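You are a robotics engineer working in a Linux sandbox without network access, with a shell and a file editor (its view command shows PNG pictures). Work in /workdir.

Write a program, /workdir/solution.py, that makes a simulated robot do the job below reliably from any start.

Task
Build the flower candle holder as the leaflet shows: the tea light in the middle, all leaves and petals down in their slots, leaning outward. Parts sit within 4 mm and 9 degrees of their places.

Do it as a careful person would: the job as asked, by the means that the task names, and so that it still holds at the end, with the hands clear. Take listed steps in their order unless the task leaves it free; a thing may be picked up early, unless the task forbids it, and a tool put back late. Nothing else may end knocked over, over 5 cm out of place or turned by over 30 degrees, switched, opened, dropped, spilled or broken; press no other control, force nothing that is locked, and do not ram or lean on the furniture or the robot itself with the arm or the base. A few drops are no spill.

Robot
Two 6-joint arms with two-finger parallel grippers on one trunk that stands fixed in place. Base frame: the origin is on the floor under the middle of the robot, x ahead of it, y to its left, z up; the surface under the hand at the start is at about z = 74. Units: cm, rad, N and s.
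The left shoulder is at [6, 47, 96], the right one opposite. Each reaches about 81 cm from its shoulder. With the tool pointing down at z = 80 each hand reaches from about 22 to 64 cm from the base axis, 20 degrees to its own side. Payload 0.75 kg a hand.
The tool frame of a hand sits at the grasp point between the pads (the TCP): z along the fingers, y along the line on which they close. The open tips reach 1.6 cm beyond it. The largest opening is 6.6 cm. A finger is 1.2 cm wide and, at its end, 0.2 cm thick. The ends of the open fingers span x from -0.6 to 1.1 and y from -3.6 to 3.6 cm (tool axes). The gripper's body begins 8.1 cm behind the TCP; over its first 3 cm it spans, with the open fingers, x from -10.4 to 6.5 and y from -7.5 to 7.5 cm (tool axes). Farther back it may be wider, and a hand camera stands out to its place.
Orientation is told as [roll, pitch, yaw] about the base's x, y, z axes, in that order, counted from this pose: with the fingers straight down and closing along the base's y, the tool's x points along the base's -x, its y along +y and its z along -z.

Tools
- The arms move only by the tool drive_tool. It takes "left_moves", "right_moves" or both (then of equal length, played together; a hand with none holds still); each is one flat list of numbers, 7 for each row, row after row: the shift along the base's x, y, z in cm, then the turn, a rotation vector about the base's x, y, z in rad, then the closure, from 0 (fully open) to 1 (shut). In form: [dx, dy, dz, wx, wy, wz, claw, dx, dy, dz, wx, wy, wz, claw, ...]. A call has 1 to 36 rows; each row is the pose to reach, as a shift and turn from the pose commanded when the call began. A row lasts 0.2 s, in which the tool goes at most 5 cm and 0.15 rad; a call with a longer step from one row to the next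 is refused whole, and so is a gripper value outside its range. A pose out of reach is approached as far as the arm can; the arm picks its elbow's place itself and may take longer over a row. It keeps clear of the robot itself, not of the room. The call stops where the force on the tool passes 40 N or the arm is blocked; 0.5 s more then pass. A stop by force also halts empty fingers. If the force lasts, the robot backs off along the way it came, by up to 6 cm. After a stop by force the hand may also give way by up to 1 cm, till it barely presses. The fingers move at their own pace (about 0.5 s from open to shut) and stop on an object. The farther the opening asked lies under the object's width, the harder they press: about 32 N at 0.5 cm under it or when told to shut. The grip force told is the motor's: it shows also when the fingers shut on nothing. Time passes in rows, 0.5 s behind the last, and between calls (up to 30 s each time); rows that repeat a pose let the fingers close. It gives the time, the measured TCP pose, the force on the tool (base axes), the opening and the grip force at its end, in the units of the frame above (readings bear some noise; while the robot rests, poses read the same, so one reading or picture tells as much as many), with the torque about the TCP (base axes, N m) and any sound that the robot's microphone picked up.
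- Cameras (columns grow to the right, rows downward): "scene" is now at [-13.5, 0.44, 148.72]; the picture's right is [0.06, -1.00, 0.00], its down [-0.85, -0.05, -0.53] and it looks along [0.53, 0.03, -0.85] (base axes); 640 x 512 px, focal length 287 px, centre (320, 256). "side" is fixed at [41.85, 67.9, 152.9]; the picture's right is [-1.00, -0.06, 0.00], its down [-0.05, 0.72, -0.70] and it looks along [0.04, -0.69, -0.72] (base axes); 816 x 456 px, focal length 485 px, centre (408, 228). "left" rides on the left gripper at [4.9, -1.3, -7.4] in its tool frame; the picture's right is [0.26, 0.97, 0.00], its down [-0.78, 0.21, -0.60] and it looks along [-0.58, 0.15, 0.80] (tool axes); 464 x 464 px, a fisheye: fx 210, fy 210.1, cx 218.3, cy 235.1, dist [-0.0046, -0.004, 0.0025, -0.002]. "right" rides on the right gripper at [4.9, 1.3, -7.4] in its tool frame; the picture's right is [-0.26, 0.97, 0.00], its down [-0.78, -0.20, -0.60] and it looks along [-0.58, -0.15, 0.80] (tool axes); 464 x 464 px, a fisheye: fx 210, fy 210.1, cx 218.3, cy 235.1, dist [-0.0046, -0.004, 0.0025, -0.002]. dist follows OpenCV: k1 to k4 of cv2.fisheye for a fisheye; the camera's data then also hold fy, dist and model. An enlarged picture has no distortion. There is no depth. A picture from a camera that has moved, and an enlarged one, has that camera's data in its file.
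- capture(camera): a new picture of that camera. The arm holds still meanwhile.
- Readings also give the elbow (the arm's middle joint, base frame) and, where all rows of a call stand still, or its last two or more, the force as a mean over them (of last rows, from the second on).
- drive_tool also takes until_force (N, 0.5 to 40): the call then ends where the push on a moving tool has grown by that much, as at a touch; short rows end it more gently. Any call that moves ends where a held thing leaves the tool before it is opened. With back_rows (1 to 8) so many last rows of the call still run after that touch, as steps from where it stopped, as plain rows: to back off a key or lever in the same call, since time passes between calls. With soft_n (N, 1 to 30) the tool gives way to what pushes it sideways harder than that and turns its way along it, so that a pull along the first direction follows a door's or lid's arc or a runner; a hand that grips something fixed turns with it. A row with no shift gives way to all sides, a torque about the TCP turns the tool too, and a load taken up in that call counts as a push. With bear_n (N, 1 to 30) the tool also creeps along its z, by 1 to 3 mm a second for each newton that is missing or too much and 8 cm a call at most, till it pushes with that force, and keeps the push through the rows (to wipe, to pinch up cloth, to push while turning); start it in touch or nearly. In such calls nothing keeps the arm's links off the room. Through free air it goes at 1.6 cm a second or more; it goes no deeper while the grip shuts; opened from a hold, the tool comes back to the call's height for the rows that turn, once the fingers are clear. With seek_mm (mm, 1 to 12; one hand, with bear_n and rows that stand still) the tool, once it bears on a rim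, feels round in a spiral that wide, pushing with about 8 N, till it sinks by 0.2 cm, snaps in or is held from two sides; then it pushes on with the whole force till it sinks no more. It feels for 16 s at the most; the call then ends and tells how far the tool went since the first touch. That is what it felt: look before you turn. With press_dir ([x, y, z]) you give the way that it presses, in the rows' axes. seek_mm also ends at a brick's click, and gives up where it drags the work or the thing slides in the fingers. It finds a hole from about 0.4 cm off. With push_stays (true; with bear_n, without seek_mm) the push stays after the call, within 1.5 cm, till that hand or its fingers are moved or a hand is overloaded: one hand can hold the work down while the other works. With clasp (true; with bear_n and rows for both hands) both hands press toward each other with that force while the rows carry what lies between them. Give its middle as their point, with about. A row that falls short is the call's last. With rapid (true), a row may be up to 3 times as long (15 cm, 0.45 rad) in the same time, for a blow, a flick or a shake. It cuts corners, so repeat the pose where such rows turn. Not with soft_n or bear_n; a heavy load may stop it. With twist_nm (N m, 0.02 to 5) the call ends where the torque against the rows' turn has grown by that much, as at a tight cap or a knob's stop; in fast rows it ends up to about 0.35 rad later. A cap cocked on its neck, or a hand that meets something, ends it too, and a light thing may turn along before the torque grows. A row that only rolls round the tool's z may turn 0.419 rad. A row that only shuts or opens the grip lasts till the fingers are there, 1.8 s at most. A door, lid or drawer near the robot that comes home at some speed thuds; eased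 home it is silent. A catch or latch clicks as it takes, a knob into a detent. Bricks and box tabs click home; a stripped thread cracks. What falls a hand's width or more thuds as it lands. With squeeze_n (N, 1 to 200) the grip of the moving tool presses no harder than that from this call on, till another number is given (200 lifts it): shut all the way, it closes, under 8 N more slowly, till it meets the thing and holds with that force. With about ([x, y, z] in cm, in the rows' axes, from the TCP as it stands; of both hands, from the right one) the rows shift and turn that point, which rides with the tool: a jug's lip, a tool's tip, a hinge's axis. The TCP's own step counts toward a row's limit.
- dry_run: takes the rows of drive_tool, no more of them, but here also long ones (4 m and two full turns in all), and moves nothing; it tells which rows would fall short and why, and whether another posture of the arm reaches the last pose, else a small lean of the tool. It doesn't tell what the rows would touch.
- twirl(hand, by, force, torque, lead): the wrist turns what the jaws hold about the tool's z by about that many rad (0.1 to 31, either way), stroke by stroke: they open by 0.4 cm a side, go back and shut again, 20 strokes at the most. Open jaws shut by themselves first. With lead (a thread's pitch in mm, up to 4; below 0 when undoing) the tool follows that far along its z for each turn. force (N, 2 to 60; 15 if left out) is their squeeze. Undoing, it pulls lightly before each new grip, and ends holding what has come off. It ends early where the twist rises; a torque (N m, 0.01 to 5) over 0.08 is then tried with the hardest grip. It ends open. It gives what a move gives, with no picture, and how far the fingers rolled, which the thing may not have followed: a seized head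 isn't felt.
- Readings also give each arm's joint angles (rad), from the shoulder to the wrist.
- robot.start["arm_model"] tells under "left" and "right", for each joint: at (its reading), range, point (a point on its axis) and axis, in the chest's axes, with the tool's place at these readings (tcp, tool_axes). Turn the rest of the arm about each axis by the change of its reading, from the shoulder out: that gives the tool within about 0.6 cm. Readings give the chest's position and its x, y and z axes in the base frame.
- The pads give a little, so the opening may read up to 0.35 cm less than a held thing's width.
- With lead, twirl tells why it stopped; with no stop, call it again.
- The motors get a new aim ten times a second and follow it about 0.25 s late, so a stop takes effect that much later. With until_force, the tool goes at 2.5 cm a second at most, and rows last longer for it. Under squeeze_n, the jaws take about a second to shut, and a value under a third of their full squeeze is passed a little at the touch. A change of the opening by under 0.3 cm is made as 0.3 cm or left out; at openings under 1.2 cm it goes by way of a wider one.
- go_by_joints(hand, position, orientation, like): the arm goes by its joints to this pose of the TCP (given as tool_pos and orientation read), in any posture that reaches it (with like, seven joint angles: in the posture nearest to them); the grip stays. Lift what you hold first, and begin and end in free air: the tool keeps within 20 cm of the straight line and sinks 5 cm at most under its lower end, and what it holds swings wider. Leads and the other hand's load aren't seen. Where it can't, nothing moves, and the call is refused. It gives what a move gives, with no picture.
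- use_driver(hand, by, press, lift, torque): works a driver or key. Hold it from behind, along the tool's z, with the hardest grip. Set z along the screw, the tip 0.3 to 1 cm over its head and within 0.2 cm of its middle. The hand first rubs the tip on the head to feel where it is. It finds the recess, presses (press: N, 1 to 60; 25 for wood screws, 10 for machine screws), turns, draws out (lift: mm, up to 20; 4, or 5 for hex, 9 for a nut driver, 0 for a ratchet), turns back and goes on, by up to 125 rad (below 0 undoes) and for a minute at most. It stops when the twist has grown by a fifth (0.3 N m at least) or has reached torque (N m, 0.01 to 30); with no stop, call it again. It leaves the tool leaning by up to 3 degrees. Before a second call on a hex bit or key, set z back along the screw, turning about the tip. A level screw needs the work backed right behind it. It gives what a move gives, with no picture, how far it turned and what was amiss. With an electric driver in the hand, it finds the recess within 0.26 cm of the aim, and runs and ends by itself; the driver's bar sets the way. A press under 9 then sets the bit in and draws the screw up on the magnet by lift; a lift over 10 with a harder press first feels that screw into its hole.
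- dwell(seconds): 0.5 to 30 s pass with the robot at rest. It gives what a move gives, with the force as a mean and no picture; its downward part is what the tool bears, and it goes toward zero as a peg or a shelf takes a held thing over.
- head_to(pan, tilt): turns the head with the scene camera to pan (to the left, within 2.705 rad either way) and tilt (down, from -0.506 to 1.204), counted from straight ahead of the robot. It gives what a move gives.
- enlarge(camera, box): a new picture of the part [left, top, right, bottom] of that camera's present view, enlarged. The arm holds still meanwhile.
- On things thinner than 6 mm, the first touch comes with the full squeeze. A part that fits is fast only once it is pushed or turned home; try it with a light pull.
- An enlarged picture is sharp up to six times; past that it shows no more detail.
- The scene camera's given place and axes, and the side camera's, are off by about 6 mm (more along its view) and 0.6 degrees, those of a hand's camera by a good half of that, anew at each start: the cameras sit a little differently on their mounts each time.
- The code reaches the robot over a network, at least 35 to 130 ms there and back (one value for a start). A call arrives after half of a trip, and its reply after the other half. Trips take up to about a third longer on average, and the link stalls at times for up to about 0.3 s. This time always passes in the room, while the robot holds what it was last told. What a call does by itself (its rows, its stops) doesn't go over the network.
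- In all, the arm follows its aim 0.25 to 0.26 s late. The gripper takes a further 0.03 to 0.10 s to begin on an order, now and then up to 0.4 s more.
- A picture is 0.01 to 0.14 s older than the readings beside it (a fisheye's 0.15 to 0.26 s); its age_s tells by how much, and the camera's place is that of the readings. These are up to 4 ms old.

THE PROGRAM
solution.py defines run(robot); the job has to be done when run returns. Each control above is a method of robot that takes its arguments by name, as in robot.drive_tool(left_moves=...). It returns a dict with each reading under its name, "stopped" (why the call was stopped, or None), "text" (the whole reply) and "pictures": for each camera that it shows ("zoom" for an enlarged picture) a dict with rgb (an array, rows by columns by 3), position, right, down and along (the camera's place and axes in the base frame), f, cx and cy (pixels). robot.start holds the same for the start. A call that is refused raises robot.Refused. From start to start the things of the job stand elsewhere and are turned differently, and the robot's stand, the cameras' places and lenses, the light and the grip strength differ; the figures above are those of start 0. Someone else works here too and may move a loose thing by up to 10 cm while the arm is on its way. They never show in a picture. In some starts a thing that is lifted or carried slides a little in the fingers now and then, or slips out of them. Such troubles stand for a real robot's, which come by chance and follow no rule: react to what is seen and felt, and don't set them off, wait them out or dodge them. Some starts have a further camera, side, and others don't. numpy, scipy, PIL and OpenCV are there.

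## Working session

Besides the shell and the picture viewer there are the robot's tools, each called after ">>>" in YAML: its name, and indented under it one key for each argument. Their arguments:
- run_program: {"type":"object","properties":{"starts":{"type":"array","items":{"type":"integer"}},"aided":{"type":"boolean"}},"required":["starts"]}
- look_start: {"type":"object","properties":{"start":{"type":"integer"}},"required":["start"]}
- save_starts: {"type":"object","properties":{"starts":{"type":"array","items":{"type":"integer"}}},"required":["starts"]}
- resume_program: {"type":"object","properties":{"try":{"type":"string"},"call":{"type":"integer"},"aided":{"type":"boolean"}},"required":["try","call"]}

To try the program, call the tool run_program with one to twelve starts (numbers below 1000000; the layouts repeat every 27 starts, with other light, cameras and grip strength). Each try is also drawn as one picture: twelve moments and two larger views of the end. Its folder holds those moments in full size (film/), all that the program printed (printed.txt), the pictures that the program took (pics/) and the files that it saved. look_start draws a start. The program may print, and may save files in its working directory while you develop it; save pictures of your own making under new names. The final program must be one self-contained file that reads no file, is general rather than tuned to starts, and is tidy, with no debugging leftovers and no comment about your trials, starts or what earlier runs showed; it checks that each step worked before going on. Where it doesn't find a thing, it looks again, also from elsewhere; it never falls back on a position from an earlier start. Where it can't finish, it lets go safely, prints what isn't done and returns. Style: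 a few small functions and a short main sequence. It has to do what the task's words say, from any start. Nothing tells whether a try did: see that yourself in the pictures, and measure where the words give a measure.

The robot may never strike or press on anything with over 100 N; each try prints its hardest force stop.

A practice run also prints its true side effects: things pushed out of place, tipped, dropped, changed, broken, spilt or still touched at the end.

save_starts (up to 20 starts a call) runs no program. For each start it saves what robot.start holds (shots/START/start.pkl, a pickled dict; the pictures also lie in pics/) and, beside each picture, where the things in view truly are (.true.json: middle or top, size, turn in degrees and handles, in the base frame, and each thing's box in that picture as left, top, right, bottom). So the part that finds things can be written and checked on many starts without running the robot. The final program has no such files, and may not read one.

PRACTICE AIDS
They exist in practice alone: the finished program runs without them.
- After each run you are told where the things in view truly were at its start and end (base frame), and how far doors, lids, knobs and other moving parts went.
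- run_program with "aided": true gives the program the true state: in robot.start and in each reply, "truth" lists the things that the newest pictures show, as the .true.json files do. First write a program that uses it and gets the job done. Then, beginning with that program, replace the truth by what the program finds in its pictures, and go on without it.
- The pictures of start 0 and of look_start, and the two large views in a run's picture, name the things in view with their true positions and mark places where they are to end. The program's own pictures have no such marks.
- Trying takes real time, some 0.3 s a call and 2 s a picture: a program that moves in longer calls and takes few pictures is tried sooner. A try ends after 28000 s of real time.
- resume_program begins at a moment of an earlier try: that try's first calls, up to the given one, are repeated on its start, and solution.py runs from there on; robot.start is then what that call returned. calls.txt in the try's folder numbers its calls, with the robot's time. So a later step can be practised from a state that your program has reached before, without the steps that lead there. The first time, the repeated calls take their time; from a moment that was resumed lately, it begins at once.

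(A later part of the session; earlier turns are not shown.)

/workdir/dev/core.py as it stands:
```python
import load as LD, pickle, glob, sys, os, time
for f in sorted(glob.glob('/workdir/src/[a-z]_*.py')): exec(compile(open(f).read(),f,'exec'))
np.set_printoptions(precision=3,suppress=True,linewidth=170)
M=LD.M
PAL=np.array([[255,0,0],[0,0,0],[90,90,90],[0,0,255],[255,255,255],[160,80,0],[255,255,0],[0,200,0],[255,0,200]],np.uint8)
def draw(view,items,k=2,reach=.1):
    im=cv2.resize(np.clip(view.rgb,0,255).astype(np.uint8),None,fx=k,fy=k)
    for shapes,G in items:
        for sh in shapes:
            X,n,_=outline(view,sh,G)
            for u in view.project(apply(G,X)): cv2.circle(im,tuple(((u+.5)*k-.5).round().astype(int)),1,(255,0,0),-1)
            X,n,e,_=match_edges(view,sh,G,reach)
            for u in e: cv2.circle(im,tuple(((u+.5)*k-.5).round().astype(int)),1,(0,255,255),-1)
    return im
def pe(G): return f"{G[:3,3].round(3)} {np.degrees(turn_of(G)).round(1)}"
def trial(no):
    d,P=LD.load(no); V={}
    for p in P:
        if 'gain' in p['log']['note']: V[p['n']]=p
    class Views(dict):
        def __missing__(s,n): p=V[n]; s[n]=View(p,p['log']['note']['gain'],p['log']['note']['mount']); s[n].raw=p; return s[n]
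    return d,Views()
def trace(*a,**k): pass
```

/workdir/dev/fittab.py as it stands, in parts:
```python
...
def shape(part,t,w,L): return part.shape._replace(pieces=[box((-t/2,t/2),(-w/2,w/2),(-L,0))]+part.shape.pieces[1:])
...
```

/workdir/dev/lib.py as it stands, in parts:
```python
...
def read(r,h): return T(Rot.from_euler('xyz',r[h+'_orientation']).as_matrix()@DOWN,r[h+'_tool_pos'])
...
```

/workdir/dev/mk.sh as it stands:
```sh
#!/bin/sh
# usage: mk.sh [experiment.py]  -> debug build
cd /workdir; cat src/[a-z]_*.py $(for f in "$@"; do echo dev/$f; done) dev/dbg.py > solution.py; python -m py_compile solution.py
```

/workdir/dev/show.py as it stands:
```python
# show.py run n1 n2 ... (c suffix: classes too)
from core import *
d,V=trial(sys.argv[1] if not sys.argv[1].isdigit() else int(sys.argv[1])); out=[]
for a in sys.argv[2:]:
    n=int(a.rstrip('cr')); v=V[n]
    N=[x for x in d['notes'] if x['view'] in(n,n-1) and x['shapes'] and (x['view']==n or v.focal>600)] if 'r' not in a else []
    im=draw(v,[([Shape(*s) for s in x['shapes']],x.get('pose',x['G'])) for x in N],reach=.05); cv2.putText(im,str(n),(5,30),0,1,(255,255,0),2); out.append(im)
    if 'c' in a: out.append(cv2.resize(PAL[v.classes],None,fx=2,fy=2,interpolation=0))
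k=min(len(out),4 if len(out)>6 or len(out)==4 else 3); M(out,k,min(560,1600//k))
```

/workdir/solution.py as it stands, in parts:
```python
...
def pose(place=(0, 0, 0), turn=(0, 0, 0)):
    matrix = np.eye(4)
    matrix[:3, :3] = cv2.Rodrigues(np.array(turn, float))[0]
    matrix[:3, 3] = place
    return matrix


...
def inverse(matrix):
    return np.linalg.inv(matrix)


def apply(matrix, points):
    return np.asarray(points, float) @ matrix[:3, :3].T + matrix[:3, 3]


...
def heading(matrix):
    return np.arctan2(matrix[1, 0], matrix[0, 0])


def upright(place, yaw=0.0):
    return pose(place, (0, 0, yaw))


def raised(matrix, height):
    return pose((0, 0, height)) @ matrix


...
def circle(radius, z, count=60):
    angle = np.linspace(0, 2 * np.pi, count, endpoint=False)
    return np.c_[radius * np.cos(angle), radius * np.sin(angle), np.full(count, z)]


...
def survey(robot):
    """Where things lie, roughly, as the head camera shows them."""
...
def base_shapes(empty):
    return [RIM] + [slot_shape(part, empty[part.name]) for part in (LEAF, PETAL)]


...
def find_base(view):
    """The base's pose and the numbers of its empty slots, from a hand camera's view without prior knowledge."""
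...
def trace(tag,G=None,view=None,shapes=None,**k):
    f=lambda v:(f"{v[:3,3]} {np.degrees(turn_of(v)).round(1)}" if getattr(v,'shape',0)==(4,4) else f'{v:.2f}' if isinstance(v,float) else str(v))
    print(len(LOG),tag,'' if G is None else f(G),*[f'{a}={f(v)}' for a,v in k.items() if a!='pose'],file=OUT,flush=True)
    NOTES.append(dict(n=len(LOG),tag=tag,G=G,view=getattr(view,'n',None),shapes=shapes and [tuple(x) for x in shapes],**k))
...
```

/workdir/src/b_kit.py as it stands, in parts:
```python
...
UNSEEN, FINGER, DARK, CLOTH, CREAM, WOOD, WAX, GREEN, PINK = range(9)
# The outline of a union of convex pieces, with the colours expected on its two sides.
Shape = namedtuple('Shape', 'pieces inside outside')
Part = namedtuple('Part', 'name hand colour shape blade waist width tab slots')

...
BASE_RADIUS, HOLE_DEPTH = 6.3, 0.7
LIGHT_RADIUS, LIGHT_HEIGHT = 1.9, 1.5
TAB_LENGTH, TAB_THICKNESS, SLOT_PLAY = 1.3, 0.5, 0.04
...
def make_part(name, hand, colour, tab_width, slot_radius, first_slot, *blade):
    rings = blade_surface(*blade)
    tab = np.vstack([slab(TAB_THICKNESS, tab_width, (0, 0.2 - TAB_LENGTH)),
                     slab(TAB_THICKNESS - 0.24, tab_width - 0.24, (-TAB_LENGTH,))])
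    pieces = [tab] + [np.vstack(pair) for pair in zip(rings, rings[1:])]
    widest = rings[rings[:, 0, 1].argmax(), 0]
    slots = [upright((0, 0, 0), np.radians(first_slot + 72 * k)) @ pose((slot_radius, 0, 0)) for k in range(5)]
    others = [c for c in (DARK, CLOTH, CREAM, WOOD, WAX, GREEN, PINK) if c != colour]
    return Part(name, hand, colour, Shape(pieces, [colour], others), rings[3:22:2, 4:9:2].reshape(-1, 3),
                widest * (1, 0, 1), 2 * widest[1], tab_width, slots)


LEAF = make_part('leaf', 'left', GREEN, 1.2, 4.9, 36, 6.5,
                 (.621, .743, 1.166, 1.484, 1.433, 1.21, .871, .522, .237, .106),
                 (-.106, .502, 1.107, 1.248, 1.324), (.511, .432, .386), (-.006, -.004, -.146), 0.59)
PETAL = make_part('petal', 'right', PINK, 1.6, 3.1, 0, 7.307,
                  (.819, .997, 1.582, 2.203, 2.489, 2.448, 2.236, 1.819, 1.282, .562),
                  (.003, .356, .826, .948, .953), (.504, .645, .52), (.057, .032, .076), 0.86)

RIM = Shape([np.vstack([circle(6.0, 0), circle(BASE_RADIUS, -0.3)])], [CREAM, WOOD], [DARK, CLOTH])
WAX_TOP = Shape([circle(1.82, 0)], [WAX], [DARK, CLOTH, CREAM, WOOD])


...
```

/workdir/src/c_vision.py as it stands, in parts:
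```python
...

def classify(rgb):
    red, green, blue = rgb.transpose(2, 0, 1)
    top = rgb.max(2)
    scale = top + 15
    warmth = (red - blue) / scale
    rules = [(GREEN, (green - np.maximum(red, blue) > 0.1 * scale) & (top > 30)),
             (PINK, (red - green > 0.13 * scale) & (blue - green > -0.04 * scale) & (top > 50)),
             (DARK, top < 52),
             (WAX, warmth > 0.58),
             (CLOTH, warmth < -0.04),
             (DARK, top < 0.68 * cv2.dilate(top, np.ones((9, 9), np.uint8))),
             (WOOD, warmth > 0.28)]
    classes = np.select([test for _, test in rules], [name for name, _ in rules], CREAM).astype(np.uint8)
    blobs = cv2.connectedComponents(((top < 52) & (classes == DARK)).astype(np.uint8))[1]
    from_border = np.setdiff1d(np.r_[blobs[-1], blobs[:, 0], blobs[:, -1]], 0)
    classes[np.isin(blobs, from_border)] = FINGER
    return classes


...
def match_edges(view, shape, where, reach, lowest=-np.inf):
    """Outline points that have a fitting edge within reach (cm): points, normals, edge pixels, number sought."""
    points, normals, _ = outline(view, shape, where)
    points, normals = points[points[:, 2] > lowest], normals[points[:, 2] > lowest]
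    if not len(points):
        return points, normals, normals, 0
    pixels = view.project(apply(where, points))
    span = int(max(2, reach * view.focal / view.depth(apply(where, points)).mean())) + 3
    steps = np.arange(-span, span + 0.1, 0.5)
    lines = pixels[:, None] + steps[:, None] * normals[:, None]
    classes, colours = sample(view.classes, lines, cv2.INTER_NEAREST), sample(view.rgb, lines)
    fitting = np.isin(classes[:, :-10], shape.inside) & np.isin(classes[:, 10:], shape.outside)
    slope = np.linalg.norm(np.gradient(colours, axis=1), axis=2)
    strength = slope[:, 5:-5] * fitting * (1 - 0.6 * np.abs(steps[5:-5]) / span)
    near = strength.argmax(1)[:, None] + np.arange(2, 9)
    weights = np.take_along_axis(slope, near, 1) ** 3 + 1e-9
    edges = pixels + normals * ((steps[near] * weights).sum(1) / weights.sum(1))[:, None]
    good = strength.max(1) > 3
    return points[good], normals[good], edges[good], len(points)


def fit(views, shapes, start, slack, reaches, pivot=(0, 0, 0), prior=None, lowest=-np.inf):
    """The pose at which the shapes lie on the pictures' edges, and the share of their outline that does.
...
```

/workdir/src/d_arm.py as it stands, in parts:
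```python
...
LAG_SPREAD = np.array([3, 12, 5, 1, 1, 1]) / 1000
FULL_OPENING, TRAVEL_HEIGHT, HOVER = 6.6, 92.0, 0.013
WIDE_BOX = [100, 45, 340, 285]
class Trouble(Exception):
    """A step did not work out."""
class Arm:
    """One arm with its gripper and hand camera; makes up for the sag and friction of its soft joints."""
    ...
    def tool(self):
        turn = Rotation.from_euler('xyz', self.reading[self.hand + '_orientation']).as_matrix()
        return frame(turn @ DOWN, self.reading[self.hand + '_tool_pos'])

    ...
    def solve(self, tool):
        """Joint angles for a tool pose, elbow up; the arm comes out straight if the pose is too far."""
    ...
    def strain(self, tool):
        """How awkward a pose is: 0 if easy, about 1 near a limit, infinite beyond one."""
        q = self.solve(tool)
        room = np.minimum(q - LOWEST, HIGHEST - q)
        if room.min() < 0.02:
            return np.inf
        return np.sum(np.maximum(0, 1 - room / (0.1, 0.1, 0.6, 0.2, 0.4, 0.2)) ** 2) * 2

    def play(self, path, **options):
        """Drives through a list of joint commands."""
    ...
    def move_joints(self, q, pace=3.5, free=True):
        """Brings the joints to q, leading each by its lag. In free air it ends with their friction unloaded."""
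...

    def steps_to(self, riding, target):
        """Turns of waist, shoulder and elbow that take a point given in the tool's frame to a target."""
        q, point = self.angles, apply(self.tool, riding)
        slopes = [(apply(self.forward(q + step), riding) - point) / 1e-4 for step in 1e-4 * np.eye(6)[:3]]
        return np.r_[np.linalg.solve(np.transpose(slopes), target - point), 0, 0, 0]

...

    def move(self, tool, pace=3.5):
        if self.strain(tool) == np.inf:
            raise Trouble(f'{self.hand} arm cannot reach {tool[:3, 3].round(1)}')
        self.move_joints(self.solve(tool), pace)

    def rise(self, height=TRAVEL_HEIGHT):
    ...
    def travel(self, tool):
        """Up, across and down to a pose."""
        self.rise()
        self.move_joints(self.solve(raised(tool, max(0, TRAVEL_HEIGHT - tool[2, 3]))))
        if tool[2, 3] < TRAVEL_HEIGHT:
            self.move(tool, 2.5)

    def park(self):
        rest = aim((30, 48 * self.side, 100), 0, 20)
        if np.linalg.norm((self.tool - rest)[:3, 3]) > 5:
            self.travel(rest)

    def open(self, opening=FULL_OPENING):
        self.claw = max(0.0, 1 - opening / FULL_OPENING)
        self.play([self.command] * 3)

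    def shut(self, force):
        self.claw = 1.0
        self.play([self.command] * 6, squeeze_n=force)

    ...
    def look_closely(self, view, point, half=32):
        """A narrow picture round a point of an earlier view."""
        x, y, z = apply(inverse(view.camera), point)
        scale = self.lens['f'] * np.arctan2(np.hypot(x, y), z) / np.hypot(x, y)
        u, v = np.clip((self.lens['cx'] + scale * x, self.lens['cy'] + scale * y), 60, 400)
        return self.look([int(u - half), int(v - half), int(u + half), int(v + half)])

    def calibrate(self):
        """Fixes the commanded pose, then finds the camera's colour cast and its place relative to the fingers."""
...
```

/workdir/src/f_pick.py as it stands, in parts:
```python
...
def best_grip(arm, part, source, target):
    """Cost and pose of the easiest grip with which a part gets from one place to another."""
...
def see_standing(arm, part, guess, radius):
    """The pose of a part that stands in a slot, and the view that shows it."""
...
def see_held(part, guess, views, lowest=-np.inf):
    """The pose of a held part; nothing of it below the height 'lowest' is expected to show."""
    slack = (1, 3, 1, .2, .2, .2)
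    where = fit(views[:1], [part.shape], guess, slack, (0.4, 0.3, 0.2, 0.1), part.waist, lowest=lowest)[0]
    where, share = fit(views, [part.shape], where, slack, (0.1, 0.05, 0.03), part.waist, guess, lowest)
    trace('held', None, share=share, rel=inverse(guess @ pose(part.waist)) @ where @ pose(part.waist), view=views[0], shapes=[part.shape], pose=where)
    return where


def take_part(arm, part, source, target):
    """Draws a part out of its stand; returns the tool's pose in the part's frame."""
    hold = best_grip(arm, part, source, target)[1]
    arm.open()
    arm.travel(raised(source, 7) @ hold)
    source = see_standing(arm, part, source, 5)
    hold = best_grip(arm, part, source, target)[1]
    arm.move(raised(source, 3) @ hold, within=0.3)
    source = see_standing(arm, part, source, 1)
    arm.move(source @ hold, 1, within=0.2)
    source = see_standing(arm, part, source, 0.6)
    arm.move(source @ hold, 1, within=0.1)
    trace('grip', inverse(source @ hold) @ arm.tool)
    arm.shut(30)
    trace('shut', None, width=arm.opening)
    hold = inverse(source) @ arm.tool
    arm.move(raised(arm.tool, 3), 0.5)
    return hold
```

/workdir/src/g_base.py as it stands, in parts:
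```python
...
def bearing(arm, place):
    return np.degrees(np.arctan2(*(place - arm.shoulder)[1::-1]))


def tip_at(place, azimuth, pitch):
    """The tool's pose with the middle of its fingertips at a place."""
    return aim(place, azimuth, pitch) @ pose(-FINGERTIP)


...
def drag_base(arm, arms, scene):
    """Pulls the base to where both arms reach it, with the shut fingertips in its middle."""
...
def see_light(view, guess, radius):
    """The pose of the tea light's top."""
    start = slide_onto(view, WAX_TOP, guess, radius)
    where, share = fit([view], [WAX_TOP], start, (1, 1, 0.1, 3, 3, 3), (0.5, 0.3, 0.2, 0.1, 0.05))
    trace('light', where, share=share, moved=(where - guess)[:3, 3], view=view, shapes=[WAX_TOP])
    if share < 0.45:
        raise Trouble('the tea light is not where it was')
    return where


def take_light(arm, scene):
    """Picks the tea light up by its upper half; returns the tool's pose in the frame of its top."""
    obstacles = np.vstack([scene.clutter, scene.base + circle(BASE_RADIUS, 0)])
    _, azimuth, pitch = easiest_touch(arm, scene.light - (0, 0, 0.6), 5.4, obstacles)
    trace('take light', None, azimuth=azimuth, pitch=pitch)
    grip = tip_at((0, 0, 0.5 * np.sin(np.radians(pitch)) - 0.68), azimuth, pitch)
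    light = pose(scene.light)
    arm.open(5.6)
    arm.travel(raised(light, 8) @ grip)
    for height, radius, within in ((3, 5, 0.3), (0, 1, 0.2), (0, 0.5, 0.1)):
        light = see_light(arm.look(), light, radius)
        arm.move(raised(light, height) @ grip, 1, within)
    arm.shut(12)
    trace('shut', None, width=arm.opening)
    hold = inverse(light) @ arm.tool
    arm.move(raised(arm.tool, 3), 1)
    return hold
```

View /tmp/m.png

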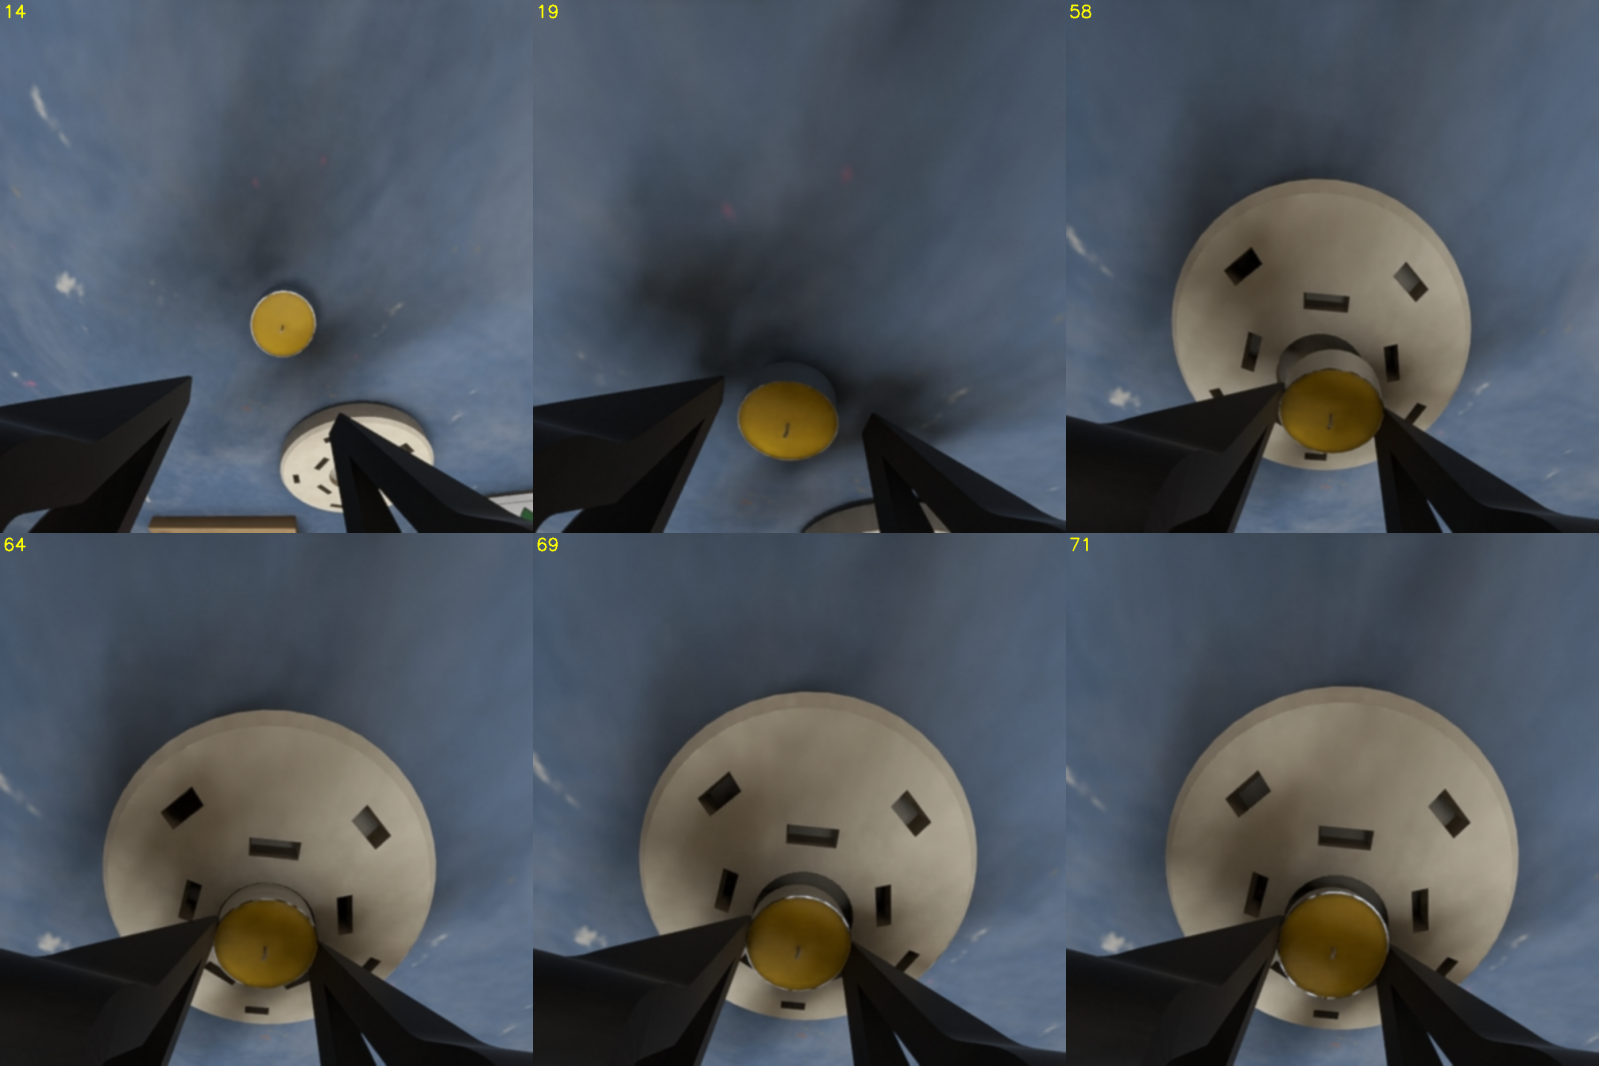

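```bash
cd /workdir && python - <<'E'
import re
s=open('src/d_arm.py').read()
a=s.index("    def steps_to("); b=s.index("    def move(self")
s=s[:a]+s[b:]
s=s.replace("FULL_OPENING, TRAVEL_HEIGHT, HOVER = 6.6, 92.0, 0.013","FULL_OPENING, TRAVEL_HEIGHT = 6.6, 92.0")
s=s.replace('''    def move(self, tool, pace=3.5):
        if self.strain(tool) == np.inf:
            raise Trouble(f'{self.hand} arm cannot reach {tool[:3, 3].round(1)}')
        self.move_joints(self.solve(tool), pace)
''','''    def move(self, tool, pace=3.5, free=True):
        if self.strain(tool) == np.inf:
            raise Trouble(f'{self.hand} arm cannot reach {tool[:3, 3].round(1)}')
        self.move_joints(self.solve(tool), pace, free)

    def lean(self, force):
        """Presses down about so many newtons harder, by the shoulder's spring."""
        self.play([self.command + (0, 0.01 * force * share, 0, 0, 0, 0) for share in (0.25, 0.5, 0.75, 1, 1)])

    def wiggle(self):
        """Lets the hand circle outward by a few millimetres and back, under the same pressure."""
        turn = np.linspace(0, 7 * np.pi, 36)
        swing = np.sin(turn / 7) * np.exp(1j * turn)
        self.play([self.command + (0.007 * s.real, 0, 0, 0, 0.016 * s.imag, 0) for s in swing])
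''')
open('src/d_arm.py','w').write(s)

s=open('src/b_kit.py').read()
s=s.replace("Shape = namedtuple('Shape', 'pieces inside outside')","Shape = namedtuple('Shape', 'pieces inside outside by_warmth', defaults=[False])")
s=s.replace("'name hand colour shape blade waist width tab slots'","'name hand colour shape blade waist width depth tab slots'")
s=s.replace("2 * widest[1], tab_width, slots)","2 * widest[1], TAB_LENGTH, tab_width, slots)")
s=s.replace("""WAX_TOP = Shape([circle(1.82, 0)], [WAX], [DARK, CLOTH, CREAM, WOOD])
""","")
s=s.replace("""
RIM = Shape(""","""LIGHT = Part('tea light', 'left', WAX, Shape([circle(1.82, 0)], [WAX], [FINGER, DARK, CLOTH, CREAM, WOOD], True),
             circle(0.9, 0, 12), np.array([0, 0, -0.4]), 2 * LIGHT_RADIUS, HOLE_DEPTH, None,
             [pose((0, 0, LIGHT_HEIGHT - HOLE_DEPTH))])

RIM = Shape(""")
open('src/b_kit.py','w').write(s)

s=open('src/c_vision.py').read()
s=s.replace('''def classify(rgb):
    red, green, blue = rgb.transpose(2, 0, 1)
    top = rgb.max(2)
    scale = top + 15
    warmth = (red - blue) / scale
''','''def warmth_of(rgb):
    return (rgb[..., 0] - rgb[..., 2]) / (rgb.max(-1) + 15)


def classify(rgb):
    red, green, blue = rgb.transpose(2, 0, 1)
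    top, warmth = rgb.max(2), warmth_of(rgb)
    scale = top + 15
''')
s=s.replace('''    fitting = np.isin(classes[:, :-10]''','''    if shape.by_warmth:
        colours = 350 * warmth_of(colours)[..., None]
    fitting = np.isin(classes[:, :-10]''')
open('src/c_vision.py','w').write(s)

s=open('src/f_pick.py').read()
s=re.sub(r", within=[0-9.]+","",s)
open('src/f_pick.py','w').write(s)
s=open('src/g_base.py').read()
s=re.sub(r", within=[0-9.]+","",s)
s=s.replace("WAX_TOP","LIGHT.shape").replace("(1, 1, 0.1, 3, 3, 3), (0.5","(5, 5, 0.1, 3, 3, 3), (0.5")
a=s.index("    grip = tip_at((0, 0, 0.5"); b=s.index("    trace('shut'")
s=s[:a]+'''    grip = tip_at((0, 0, 0.5 * np.sin(np.radians(pitch)) - 0.68), 0, pitch)
    light = upright(scene.light, np.radians(azimuth))
    arm.open(5.6)
    arm.travel(raised(light, 8) @ grip)
    for height, radius in ((3, 5), (0.6, 1), (0, 0.5)):
        light = see_light(arm.look(), light, radius)
        arm.move(raised(light, height) @ grip, 1)
    arm.shut(25)
'''+s[b:]
open('src/g_base.py','w').write(s)
E
cat > src/h_place.py <<'E'


# ---------------------------------------------------------------- putting things in

class Placing:
    """A held thing on its way into its seat, both followed by the hand's camera."""

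    def __init__(self, arm, part, hold, seat):
        self.arm, self.part, self.hold = arm, part, hold
        arm.travel(raised(seat, part.depth + 5) @ hold)
        view = arm.look()
        self.base, self.empty = find_base(view)
        if part is LIGHT:
            self.slot = part.slots[0] @ upright((0, 0, 0), heading(seat) - heading(self.base))
        else:
            self.slot = max((part.slots[k] for k in self.empty[part.name]),
                            key=lambda slot: (self.base @ slot)[:3, 0] @ seat[:3, 0])
        self.hold = inverse(see_held(part, self.held, [view])) @ arm.tool

    @property
    def held(self):
        return self.arm.tool @ inverse(self.hold)

    @property
    def offset(self):
        """The held thing's pose relative to its seat."""
        return inverse(self.base @ self.slot) @ self.held

    def look(self):
        views = [self.arm.look()]
        views.append(self.arm.look_closely(views[0], apply(self.held, (0, 0, -0.8))))
        self.base = track_base(views, self.base, self.empty)
        lowest = 0.1 - (inverse(self.base) @ self.held)[2, 3]
        self.hold = inverse(see_held(self.part, self.held, views, lowest)) @ self.arm.tool
        trace('OFFSET', self.offset, end=apply(self.offset, (0, 0, -self.part.depth - self.slot[2, 3])))

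    def go(self, height, pace, free=True):
        """Brings the thing to a height above its seat.

        The wrist's true tilt is not quite the read one, so the base looks tilted while the arm's shifts stay level.
        """
        goal = self.base @ self.slot @ pose((0, 0, height))
        shift = (goal - self.held)[:3, 3]
        drift = pose(np.cross(np.cross(self.base[:3, 2], (0, 0, 1)), shift))
        self.base = drift @ self.base
        self.arm.move(drift @ goal @ self.hold, pace, free)

    def has_entered(self):
        self.look()
        return self.offset[2, 3] < self.part.depth - 0.3

    def enter(self):
        """Feels for the seat with a light touch, till the thing's lower end is in."""
        self.go(self.part.depth + 1.5, 1)
        self.look()
        for _ in range(6):
            self.go(self.part.depth + 0.7, 0.5)
            self.look()
            self.go(self.part.depth - 0.4, 0.3, free=False)
            self.arm.lean(0.6)
            if self.has_entered():
                return
            trace('wiggle')
            self.arm.wiggle()
            if self.has_entered():
                return
            self.arm.move(raised(self.arm.tool, 0.6), 0.5)
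        raise Trouble(f'the {self.part.name} does not go in')

    def push_home(self):
        for force in (1, 2.5, 4, 6):
            trace('push', None, force=force)
            self.go(0, 0.3, free=False)
            self.arm.lean(force)
            if force > 2:
                self.arm.wiggle()
            self.look()
            if self.offset[2, 3] < 0.12:
                return

    def release(self):
        self.arm.move_joints(self.arm.angles)
        self.arm.open(self.part.width + 1.2)
        self.arm.move(self.arm.tool @ pose((0, 0, -4)), 1)
        view = self.arm.look()
        self.base = track_base([view], self.base, self.empty)
        seat = self.base @ self.slot
        trace('SEATED', inverse(seat) @ (see_light(view, seat, 0.5) if self.part is LIGHT else see_standing(self.arm, self.part, seat, 0.5)))


def track_base(views, base, empty):
    found = fit(views[:1], base_shapes(empty), base, (1, 1, 1, 1, 1, 1), (0.5, 0.3, 0.2, 0.1))[0]
    found, share = fit(views, base_shapes(empty), found, (1, 1, 1, 1, 1, 1), (0.1, 0.05, 0.03), prior=base)
    trace('  track', None, share=share, rel=inverse(base) @ found, view=views[0], shapes=base_shapes(empty), pose=found)
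    return found


def put_in(arm, part, hold, seat):
    placing = Placing(arm, part, hold, seat)
    placing.enter()
    placing.push_home()
    placing.release()
    return placing.base


def run(robot):
    left, right = arms = Arm(robot, 'left'), Arm(robot, 'right')
    robot.head_to(pan=0, tilt=0.9)
    for arm in arms:
        arm.calibrate()
        arm.park()
    scene = survey(robot)
    hold = take_light(left, scene)
    left.park()
    drag_base(right, arms, scene)
    right.park()
    scene = survey(robot)
    put_in(left, LIGHT, hold, upright(scene.base + (0, 0, 0.8), np.radians(bearing(left, scene.base))))
    left.park()
    for part, arm in zip((LEAF, PETAL), arms):
        arm.open()
        arm.travel(tip_at(scene.base + (0, 0, 9), bearing(arm, scene.base), 10))
        base, empty = find_base(arm.look())
        base = upright(base[:3, 3], heading(base))
        slots = [base @ part.slots[k] for k in empty[part.name]]
        for _ in range(5):
            arm.park()
            scene = survey(robot)
            costs = np.array([[min(99, best_grip(arm, part, source, slot)[0]) for slot in slots]
                              for source in scene.parts[part.name]])
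            source, slot = min(zip(*linear_sum_assignment(costs)), key=lambda pair: scene.parts[part.name][pair[0]][0, 3])
            trace('=====', None, part=part.name, cost=costs[source, slot])
            hold = take_part(arm, part, scene.parts[part.name][source], slots[slot])
            put_in(arm, part, hold, slots.pop(slot))
        arm.park()
E
sed -i "s/trace('held'/trace('  held'/" src/f_pick.py; sh dev/mk.sh; python -m pyflakes solution.py 2>/dev/null | head
```

```text
(no output)
```

>>> run_program:
  starts: [0]
  aided: true

```text
start 0: the program ran to its end; ended at 365 s after 217 calls; force stops 0; side effects: flower leaf is still touched; picture: runs/019_start0/film.png
truly, at the start (base frame, cm): flower base middle [50.5, -2.2, 75.2], turned -96.0 degrees; yellow tea light middle [36.7, -0.3, 74.7], turned -90.0 degrees; clay leaf middle [44.0, 34.1, 77.0], turned -89.0 degrees; clay leaf middle [44.2, 26.1, 77.0], turned -89.0 degrees; clay leaf middle [44.4, 18.1, 77.0], turned -89.0 degrees; clay leaf middle [53.1, 30.3, 77.0], turned -89.0 degrees; clay leaf middle [53.3, 22.3, 77.0], turned -89.0 degrees; clay petal middle [59.5, -15.7, 77.8], turned -117.0 degrees; clay petal middle [55.9, -22.9, 77.9], turned -117.0 degrees; clay petal middle [52.3, -30.0, 77.8], turned -117.0 degrees; clay petal middle [65.8, -23.4, 77.8], turned -117.0 degrees; clay petal middle [62.2, -30.5, 77.8], turned -117.0 degrees; leaf stand middle [46.5, 26.1, 74.9], turned -89.0 degrees
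truly, at the end (base frame, cm): flower base middle [34.2, -0.9, 75.2], turned -95.0 degrees; yellow tea light middle [34.3, -0.9, 76.4], turned -96.0 degrees; clay leaf middle [31.4, -7.4, 77.6], turned 157.0 degrees; clay leaf middle [40.4, 2.8, 77.6], turned -59.0 degrees; clay leaf middle [39.6, -5.6, 77.6], turned -131.0 degrees; clay leaf middle [39.6, -5.2, 84.0], turned -131.0 degrees; clay leaf middle [53.4, 22.3, 77.0], turned -88.0 degrees; clay petal middle [59.5, -15.7, 77.8], turned -117.0 degrees; clay petal middle [55.9, -22.9, 77.9], turned -117.0 degrees; clay petal middle [52.3, -30.0, 77.8], turned -117.0 degrees; clay petal middle [65.8, -23.4, 77.8], turned -117.0 degrees; clay petal middle [62.2, -30.5, 77.8], turned -117.0 degrees; petal stand middle [58.0, -23.9, 74.9], turned -117.0 degrees; leaf stand middle [46.5, 26.1, 74.9], turned -88.0 degrees; leaflet middle [75.7, 19.6, 87.3], turned -105.0 degrees
Traceback (most recent call last):
  File "solution.py", line 893, in run
    try: _run(Spy(robot))
  File "solution.py", line 860, in run
    put_in(arm, part, hold, slots.pop(slot))
  File "solution.py", line 826, in put_in
    placing.enter()
  File "solution.py", line 780, in enter
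    self.go(self.part.depth + 1.5, 1)
  File "solution.py", line 772, in go
    self.arm.move(drift @ goal @ self.hold, pace, free)
  File "solution.py", line 396, in move
    raise Trouble(f'{self.hand} arm cannot reach {tool[:3, 3].round(1)}')
<run_path>.Trouble: left arm cannot reach [ 82.3 -49.4  83.6]

calls 217 pictures 78 clock [365.0] cpu 8
```

```bash
cd /workdir; grep -v '  at ' runs/019_start0/trace.txt | head -90
```

```text
10 take light  azimuth=-56.47 pitch=6
14 light [37.45  0.99 75.42] [  4.8   0.1 -56.4] share=0.98 moved=[ 0.45  0.74 -0.08]
16 light [37.19  0.67 75.62] [  4.7   0.3 -56.4] share=0.97 moved=[-0.26 -0.32  0.2 ]
18 light [37.17  0.45 75.49] [  4.5  -0.9 -56.5] share=0.97 moved=[-0.02 -0.22 -0.13]
20 shut  width=3.69
27 base [50.78 -2.78 75.72] [-3.3 -1.2 -5.8] share=0.99 empty={'leaf': [0, 1, 2, 3, 4], 'petal': [0, 1, 2, 3, 4]}
29 base [50.63 -2.35 75.96] [-3.1 -1.3 -5.2] share=0.93 empty={'leaf': [0, 1, 2, 3, 4], 'petal': [0, 1, 2, 3, 4]}
29 drag  base=[50.63 -2.35 75.96] spot=[33.    0.   75.96] azimuth=44.64 pitch=15
46 base [34.31  1.64 76.08] [ 4.4 -1.3 -9.7] share=0.80 empty={'leaf': [0, 1, 2, 3, 4], 'petal': [0, 1, 2, 3, 4]}
46   held  share=0.93 rel=[ 0.04  0.02 -0.01] [-0.6  0.6  0. ]
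49   track  share=0.55 rel=[0.04 0.03 0.17] [-0.  0. -0.]
49   held  share=0.88 rel=[-0.02 -0.    0.03] [0.1 1.2 0.1]
49 OFFSET [-0.09 -0.09  2.1 ] [-0.   1.2  0.2] end=[-0.12 -0.09  0.6 ]
52   track  share=0.56 rel=[-0.06 -0.07 -0.02] [-0.1 -0.  -0.1]
52   held  share=0.60 rel=[ 0.02 -0.03  0.01] [-0.4 -0.6  0.1]
52 OFFSET [-0.08  0.05  1.15] [-0.3 -0.3  0.2] end=[-0.07  0.05 -0.35]
56   track  share=0.57 rel=[ 0.24 -0.17  0.04] [ 0.1 -0.   0.1]
56   held  share=0.72 rel=[ 0.01  0.05 -0.01] [-0.  -3.5 -0.1]
56 OFFSET [-0.   -0.01  0.82] [ 0.1 -4.2 -0.2] end=[ 0.11 -0.01 -0.68]
56 wiggle 
59   track  share=0.71 rel=[ 0.13 -0.28  0.02] [ 0.   0.  -0.1]
59   held  share=0.72 rel=[-0.02  0.01  0.01] [ 0.3 -1.8  0.1]
59 OFFSET [-0.23 -0.03  0.35] [ 0.4 -6.  -0.2] end=[-0.07 -0.02 -1.14]
59 push  force=1
63   track  share=0.72 rel=[ 0.17 -0.01  0.1 ] [-0.1  0.1  0.3]
63   held  share=0.66 rel=[ 0.   -0.02 -0.04] [-0.2 -0.1 -0.1]
63 OFFSET [-0.03 -0.04  0.16] [-0.2 -0.4 -0.5] end=[-0.02 -0.05 -1.34]
63 push  force=2.50
68   track  share=0.72 rel=[ 0.19 -0.26  0.02] [ 0. -0. -0.]
68   held  share=0.68 rel=[-0.06 -0.04  0.11] [-0.9 -0.1 -0. ]
68 OFFSET [-0.02 -0.05  0.14] [-0.6 -0.5 -0. ] end=[-0.01 -0.07 -1.36]
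68 push  force=4
73   track  share=0.73 rel=[ 0.26 -0.3   0.06] [ 0.  -0.1 -0.1]
73   held  share=0.71 rel=[-0.05 -0.02  0.16] [-0.7  0.1  0.1]
73 OFFSET [-0.03 -0.05  0.14] [-0.6 -0.4  0.2] end=[-0.02 -0.06 -1.36]
73 push  force=6
78   track  share=0.72 rel=[ 0.27 -0.26  0.06] [ 0.  -0.  -0.4]
78   held  share=0.70 rel=[-0.01  0.02  0.01] [-0.2 -0.   0.1]
78 OFFSET [-0.03 -0.06  0.17] [-0.2 -0.2  0.2] end=[-0.02 -0.06 -1.33]
82   track  share=0.90 rel=[ 0.12  0.23 -0.04] [ 0.  -0.1  0.3]
82 light [35.24 -0.26 77.32] [  4.6  -0.2 -59. ] share=0.99 moved=[-0.02 -0.03  0.15]
82 SEATED [ 0.01 -0.02  0.16] [ 0.1 -0.8 -0. ]
88 base [35.04  0.19 75.94] [  4.6  -1.4 -10.4] share=0.99 empty={'leaf': [0, 1, 2, 3, 4], 'petal': [0, 1, 2, 3, 4]}
91 =====  part=leaf cost=0.12
95 stand [41.86 34.86 75.71] [ 0.8  3.5 -4.9] share=0.84 moved=[-0.32  0.62 -0.09]
97 stand [41.77 34.37 75.51] [ 1.2  3.6 -5.8] share=0.91 moved=[-0.09 -0.49 -0.2 ]
99 stand [41.9  34.1  75.58] [ 1.5  3.9 -5.5] share=0.78 moved=[ 0.12 -0.28  0.07]
100 grip [-0.05  0.   -0.02] [ 0.  -0.2  0.3]
101 shut  width=2.78
106 base [35.09 -0.2  76.1 ] [  4.4  -1.4 -10.7] share=0.99 empty={'leaf': [0, 1, 3, 4], 'petal': [0, 1, 2, 3, 4]}
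106   held  share=0.40 rel=[-0.06  0.03 -0.05] [ 2.7  0.5 -0.1]
109   track  share=0.88 rel=[ 0.3   0.18 -0.29] [-0.9  0.4  0.1]
109   held  share=0.81 rel=[0.04 0.02 0.07] [0.9 0.3 1.5]
109 OFFSET [ 0.45 -0.2   2.97] [1.2 1.2 1.2] end=[ 0.43 -0.17  1.67]
112   track  share=0.89 rel=[-0.04  0.   -0.01] [ 0.2 -0.3 -0.3]
112   held  share=0.87 rel=[-0.02  0.02  0.01] [-0.2 -0.  -0.1]
112 OFFSET [-0.04 -0.05  2.15] [-0.5 -0.3  0. ] end=[-0.03 -0.06  0.85]
116   track  share=0.62 rel=[-0.06  0.    0.02] [ 0.3 -0.1 -0.6]
116   held  share=0.88 rel=[-0.    0.   -0.04] [ 0.1 -0.2  0.3]
116 OFFSET [-0.02 -0.04  0.36] [ 0.  -0.1  0.4] end=[-0.01 -0.04 -0.94]
116 push  force=1
120   track  share=0.77 rel=[0.03 0.   0.02] [ 0.1  0.  -0.1]
120   held  share=0.84 rel=[0.02 0.01 0.01] [-0.3  0.5 -0.5]
120 OFFSET [ 0.04  0.03 -0.01] [-0.1  0.5 -0.6] end=[ 0.03  0.03 -1.31]
124   track  share=0.94 rel=[-0.05  0.26 -0.13] [ 0.  -0.1  0.1]
125 stand [32.72 -4.57 75.55] [   4.8    3.3 -119.5] share=0.91 moved=[-0.06 -0.11 -0.14]
125 SEATED [ 0.14  0.01 -0.13] [ 0.1  0.4 -0.2]
128 =====  part=leaf cost=0.00
132 stand [42.29 26.95 75.81] [ 0.7  3.5 -4.4] share=0.85 moved=[-0.07  0.68  0.01]
134 stand [42.16 26.57 75.61] [ 1.   3.6 -5.5] share=0.90 moved=[-0.14 -0.37 -0.2 ]
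136 stand [42.21 26.3  75.62] [ 1.9  3.5 -5.4] share=0.97 moved=[ 0.05 -0.27  0.01]
137 grip [ 0.06  0.07 -0.  ] [-0.1  0.2 -0.1]
138 shut  width=2.78
143 base [35.01  0.14 76.16] [  4.8  -1.5 -10.1] share=1.00 empty={'leaf': [0, 2, 3, 4], 'petal': [0, 1, 2, 3, 4]}
143   held  share=0.79 rel=[0.06 0.01 0.07] [ 2.6 -0.3  1.2]
146   track  share=0.98 rel=[0.28 0.22 0.07] [ 0.4 -0.7  0.5]
146   held  share=0.89 rel=[0.05 0.   0.04] [0.3 0.2 0.1]
146 OFFSET [-0.22 -0.04  2.59] [ 0.5  1.1 -0.2] end=[-0.25 -0.03  1.3 ]
149   track  share=0.82 rel=[ 0.04 -0.03  0.03] [-0.1  0.1  0. ]
149   held  share=0.89 rel=[ 0.03 -0.   -0.01] [0.  0.1 0. ]
149 OFFSET [-0.07  0.04  1.97] [ 0.1  0.  -0.1] end=[-0.07  0.04  0.67]
153   track  share=0.67 rel=[-0.06  0.05 -0.02] [-0.  -0.2  0.6]
153   held  share=0.87 rel=[ 0.01  0.   -0.03] [-0.1  0.4 -0.1]
153 OFFSET [0.01 0.03 0.34] [ 0.3  0.4 -0.5] end=[-0.    0.04 -0.96]
153 push  force=1
157   track  share=0.64 rel=[ 0.05 -0.01  0.04] [-0.1  0.1 -0. ]
157   held  share=0.86 rel=[ 0.01 -0.02 -0.01] [0.1 0.3 0. ]
157 OFFSET [0.01 0.   0.02] [ 0.  -0.2  0.1] end=[ 0.01  0.   -1.28]
161   track  share=0.95 rel=[0.16 0.16 0.1 ] [ 0.  -0.1  0.3]
162 stand [39.79  2.31 76.74] [ 3.8 -3.5 26.9] share=0.93 moved=[ 0.11  0.07 -0.12]
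```

```bash
cd /workdir && grep -v '  at ' runs/019_start0/trace.txt | tail -n +91 | cut -c1-150; cd dev; python show.py 19 106 108 109 112 116 120 125 217
```

```text
162 SEATED [ 0.12  0.   -0.13] [-0.1  0.4 -0.3]
165 =====  part=leaf cost=0.00
169 stand [42.72 19.09 75.89] [ 0.7  3.4 -4.3] share=0.88 moved=[0.18 0.8  0.09]
171 stand [42.59 18.75 75.71] [ 1.1  3.4 -5.3] share=0.91 moved=[-0.13 -0.34 -0.18]
173 stand [42.59 18.47 75.68] [ 1.9  3.  -5.2] share=0.93 moved=[-0.   -0.28 -0.03]
174 grip [-0.04 -0.01 -0.02] [-0.   0.1 -0.1]
175 shut  width=2.78
180 base [35.27  0.47 76.19] [ 5.  -2.1 -8.7] share=0.99 empty={'leaf': [1, 2, 3, 4], 'petal': [0, 1, 2, 3, 4]}
180   held  share=0.59 rel=[ 0.08 -0.09  0.15] [ 1.4 -0.4  0.6]
183   track  share=0.90 rel=[ 0.18 -0.01 -0.47] [-0.4 -0.3 -0.7]
183   held  share=0.92 rel=[ 0.07  0.06 -0.06] [ 2.1 -0.1  0.8]
183 OFFSET [-0.22  0.05  3.01] [2.4 0.9 1.3] end=[-0.24  0.11  1.71]
186   track  share=0.92 rel=[-0.06  0.05 -0.11] [ 0.2  0.2 -0.3]
186   held  share=0.93 rel=[-0.02  0.03  0.03] [0. 0. 0.]
186 OFFSET [0.04 0.14 2.22] [ 0.1 -0.1  0.4] end=[0.04 0.14 0.92]
190   track  share=0.51 rel=[-0.05 -0.01  0.01] [ 0.1  0.3 -0.2]
190   held  share=0.91 rel=[ 0.01  0.01 -0.03] [-0.   0.3 -0.1]
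190 OFFSET [-0.06  0.01  0.55] [ 0.2  0.1 -0.2] end=[-0.06  0.02 -0.75]
190 push  force=1
194   track  share=0.63 rel=[-0.02 -0.02  0.01] [-0.2  0.1 -0. ]
194   held  share=0.89 rel=[ 0.   -0.02 -0.02] [-0.   0.4  0.2]
194 OFFSET [ 0.03 -0.   -0.  ] [-0.1  0.4  0.2] end=[ 0.02 -0.   -1.3 ]
198   track  share=0.84 rel=[ 0.07  0.2  -0.07] [ 0.1 -0.1  0.1]
199 stand [38.68 -3.34 75.86] [  5.5  -0.  -46. ] share=0.88 moved=[ 0.08 -0.04 -0.1 ]
199 SEATED [ 0.08  0.02 -0.1 ] [ 0.1  0.3 -0.2]
202 =====  part=leaf cost=0.00
206 stand [50.84 31.06 75.64] [ 0.8  3.4 -4.5] share=0.85 moved=[-0.42  0.55 -0.16]
208 stand [50.89 30.65 75.53] [ 1.2  3.4 -5.4] share=0.92 moved=[ 0.05 -0.4  -0.11]
210 stand [50.95 30.29 75.56] [ 2.1  3.6 -5.1] share=0.94 moved=[ 0.06 -0.37  0.02]
211 grip [-0.06  0.08 -0.04] [0.1 0.1 0. ]
212 shut  width=2.78
217 base [ 80.16 -43.38  76.77] [ -0.5   0.9 -36. ] share=0.69 empty={'leaf': [0, 1, 2, 3, 4], 'petal': [0, 1, 2, 3, 4]}
217   held  share=0.59 rel=[0.01 0.07 0.14] [1.9 1.3 0.7]
```

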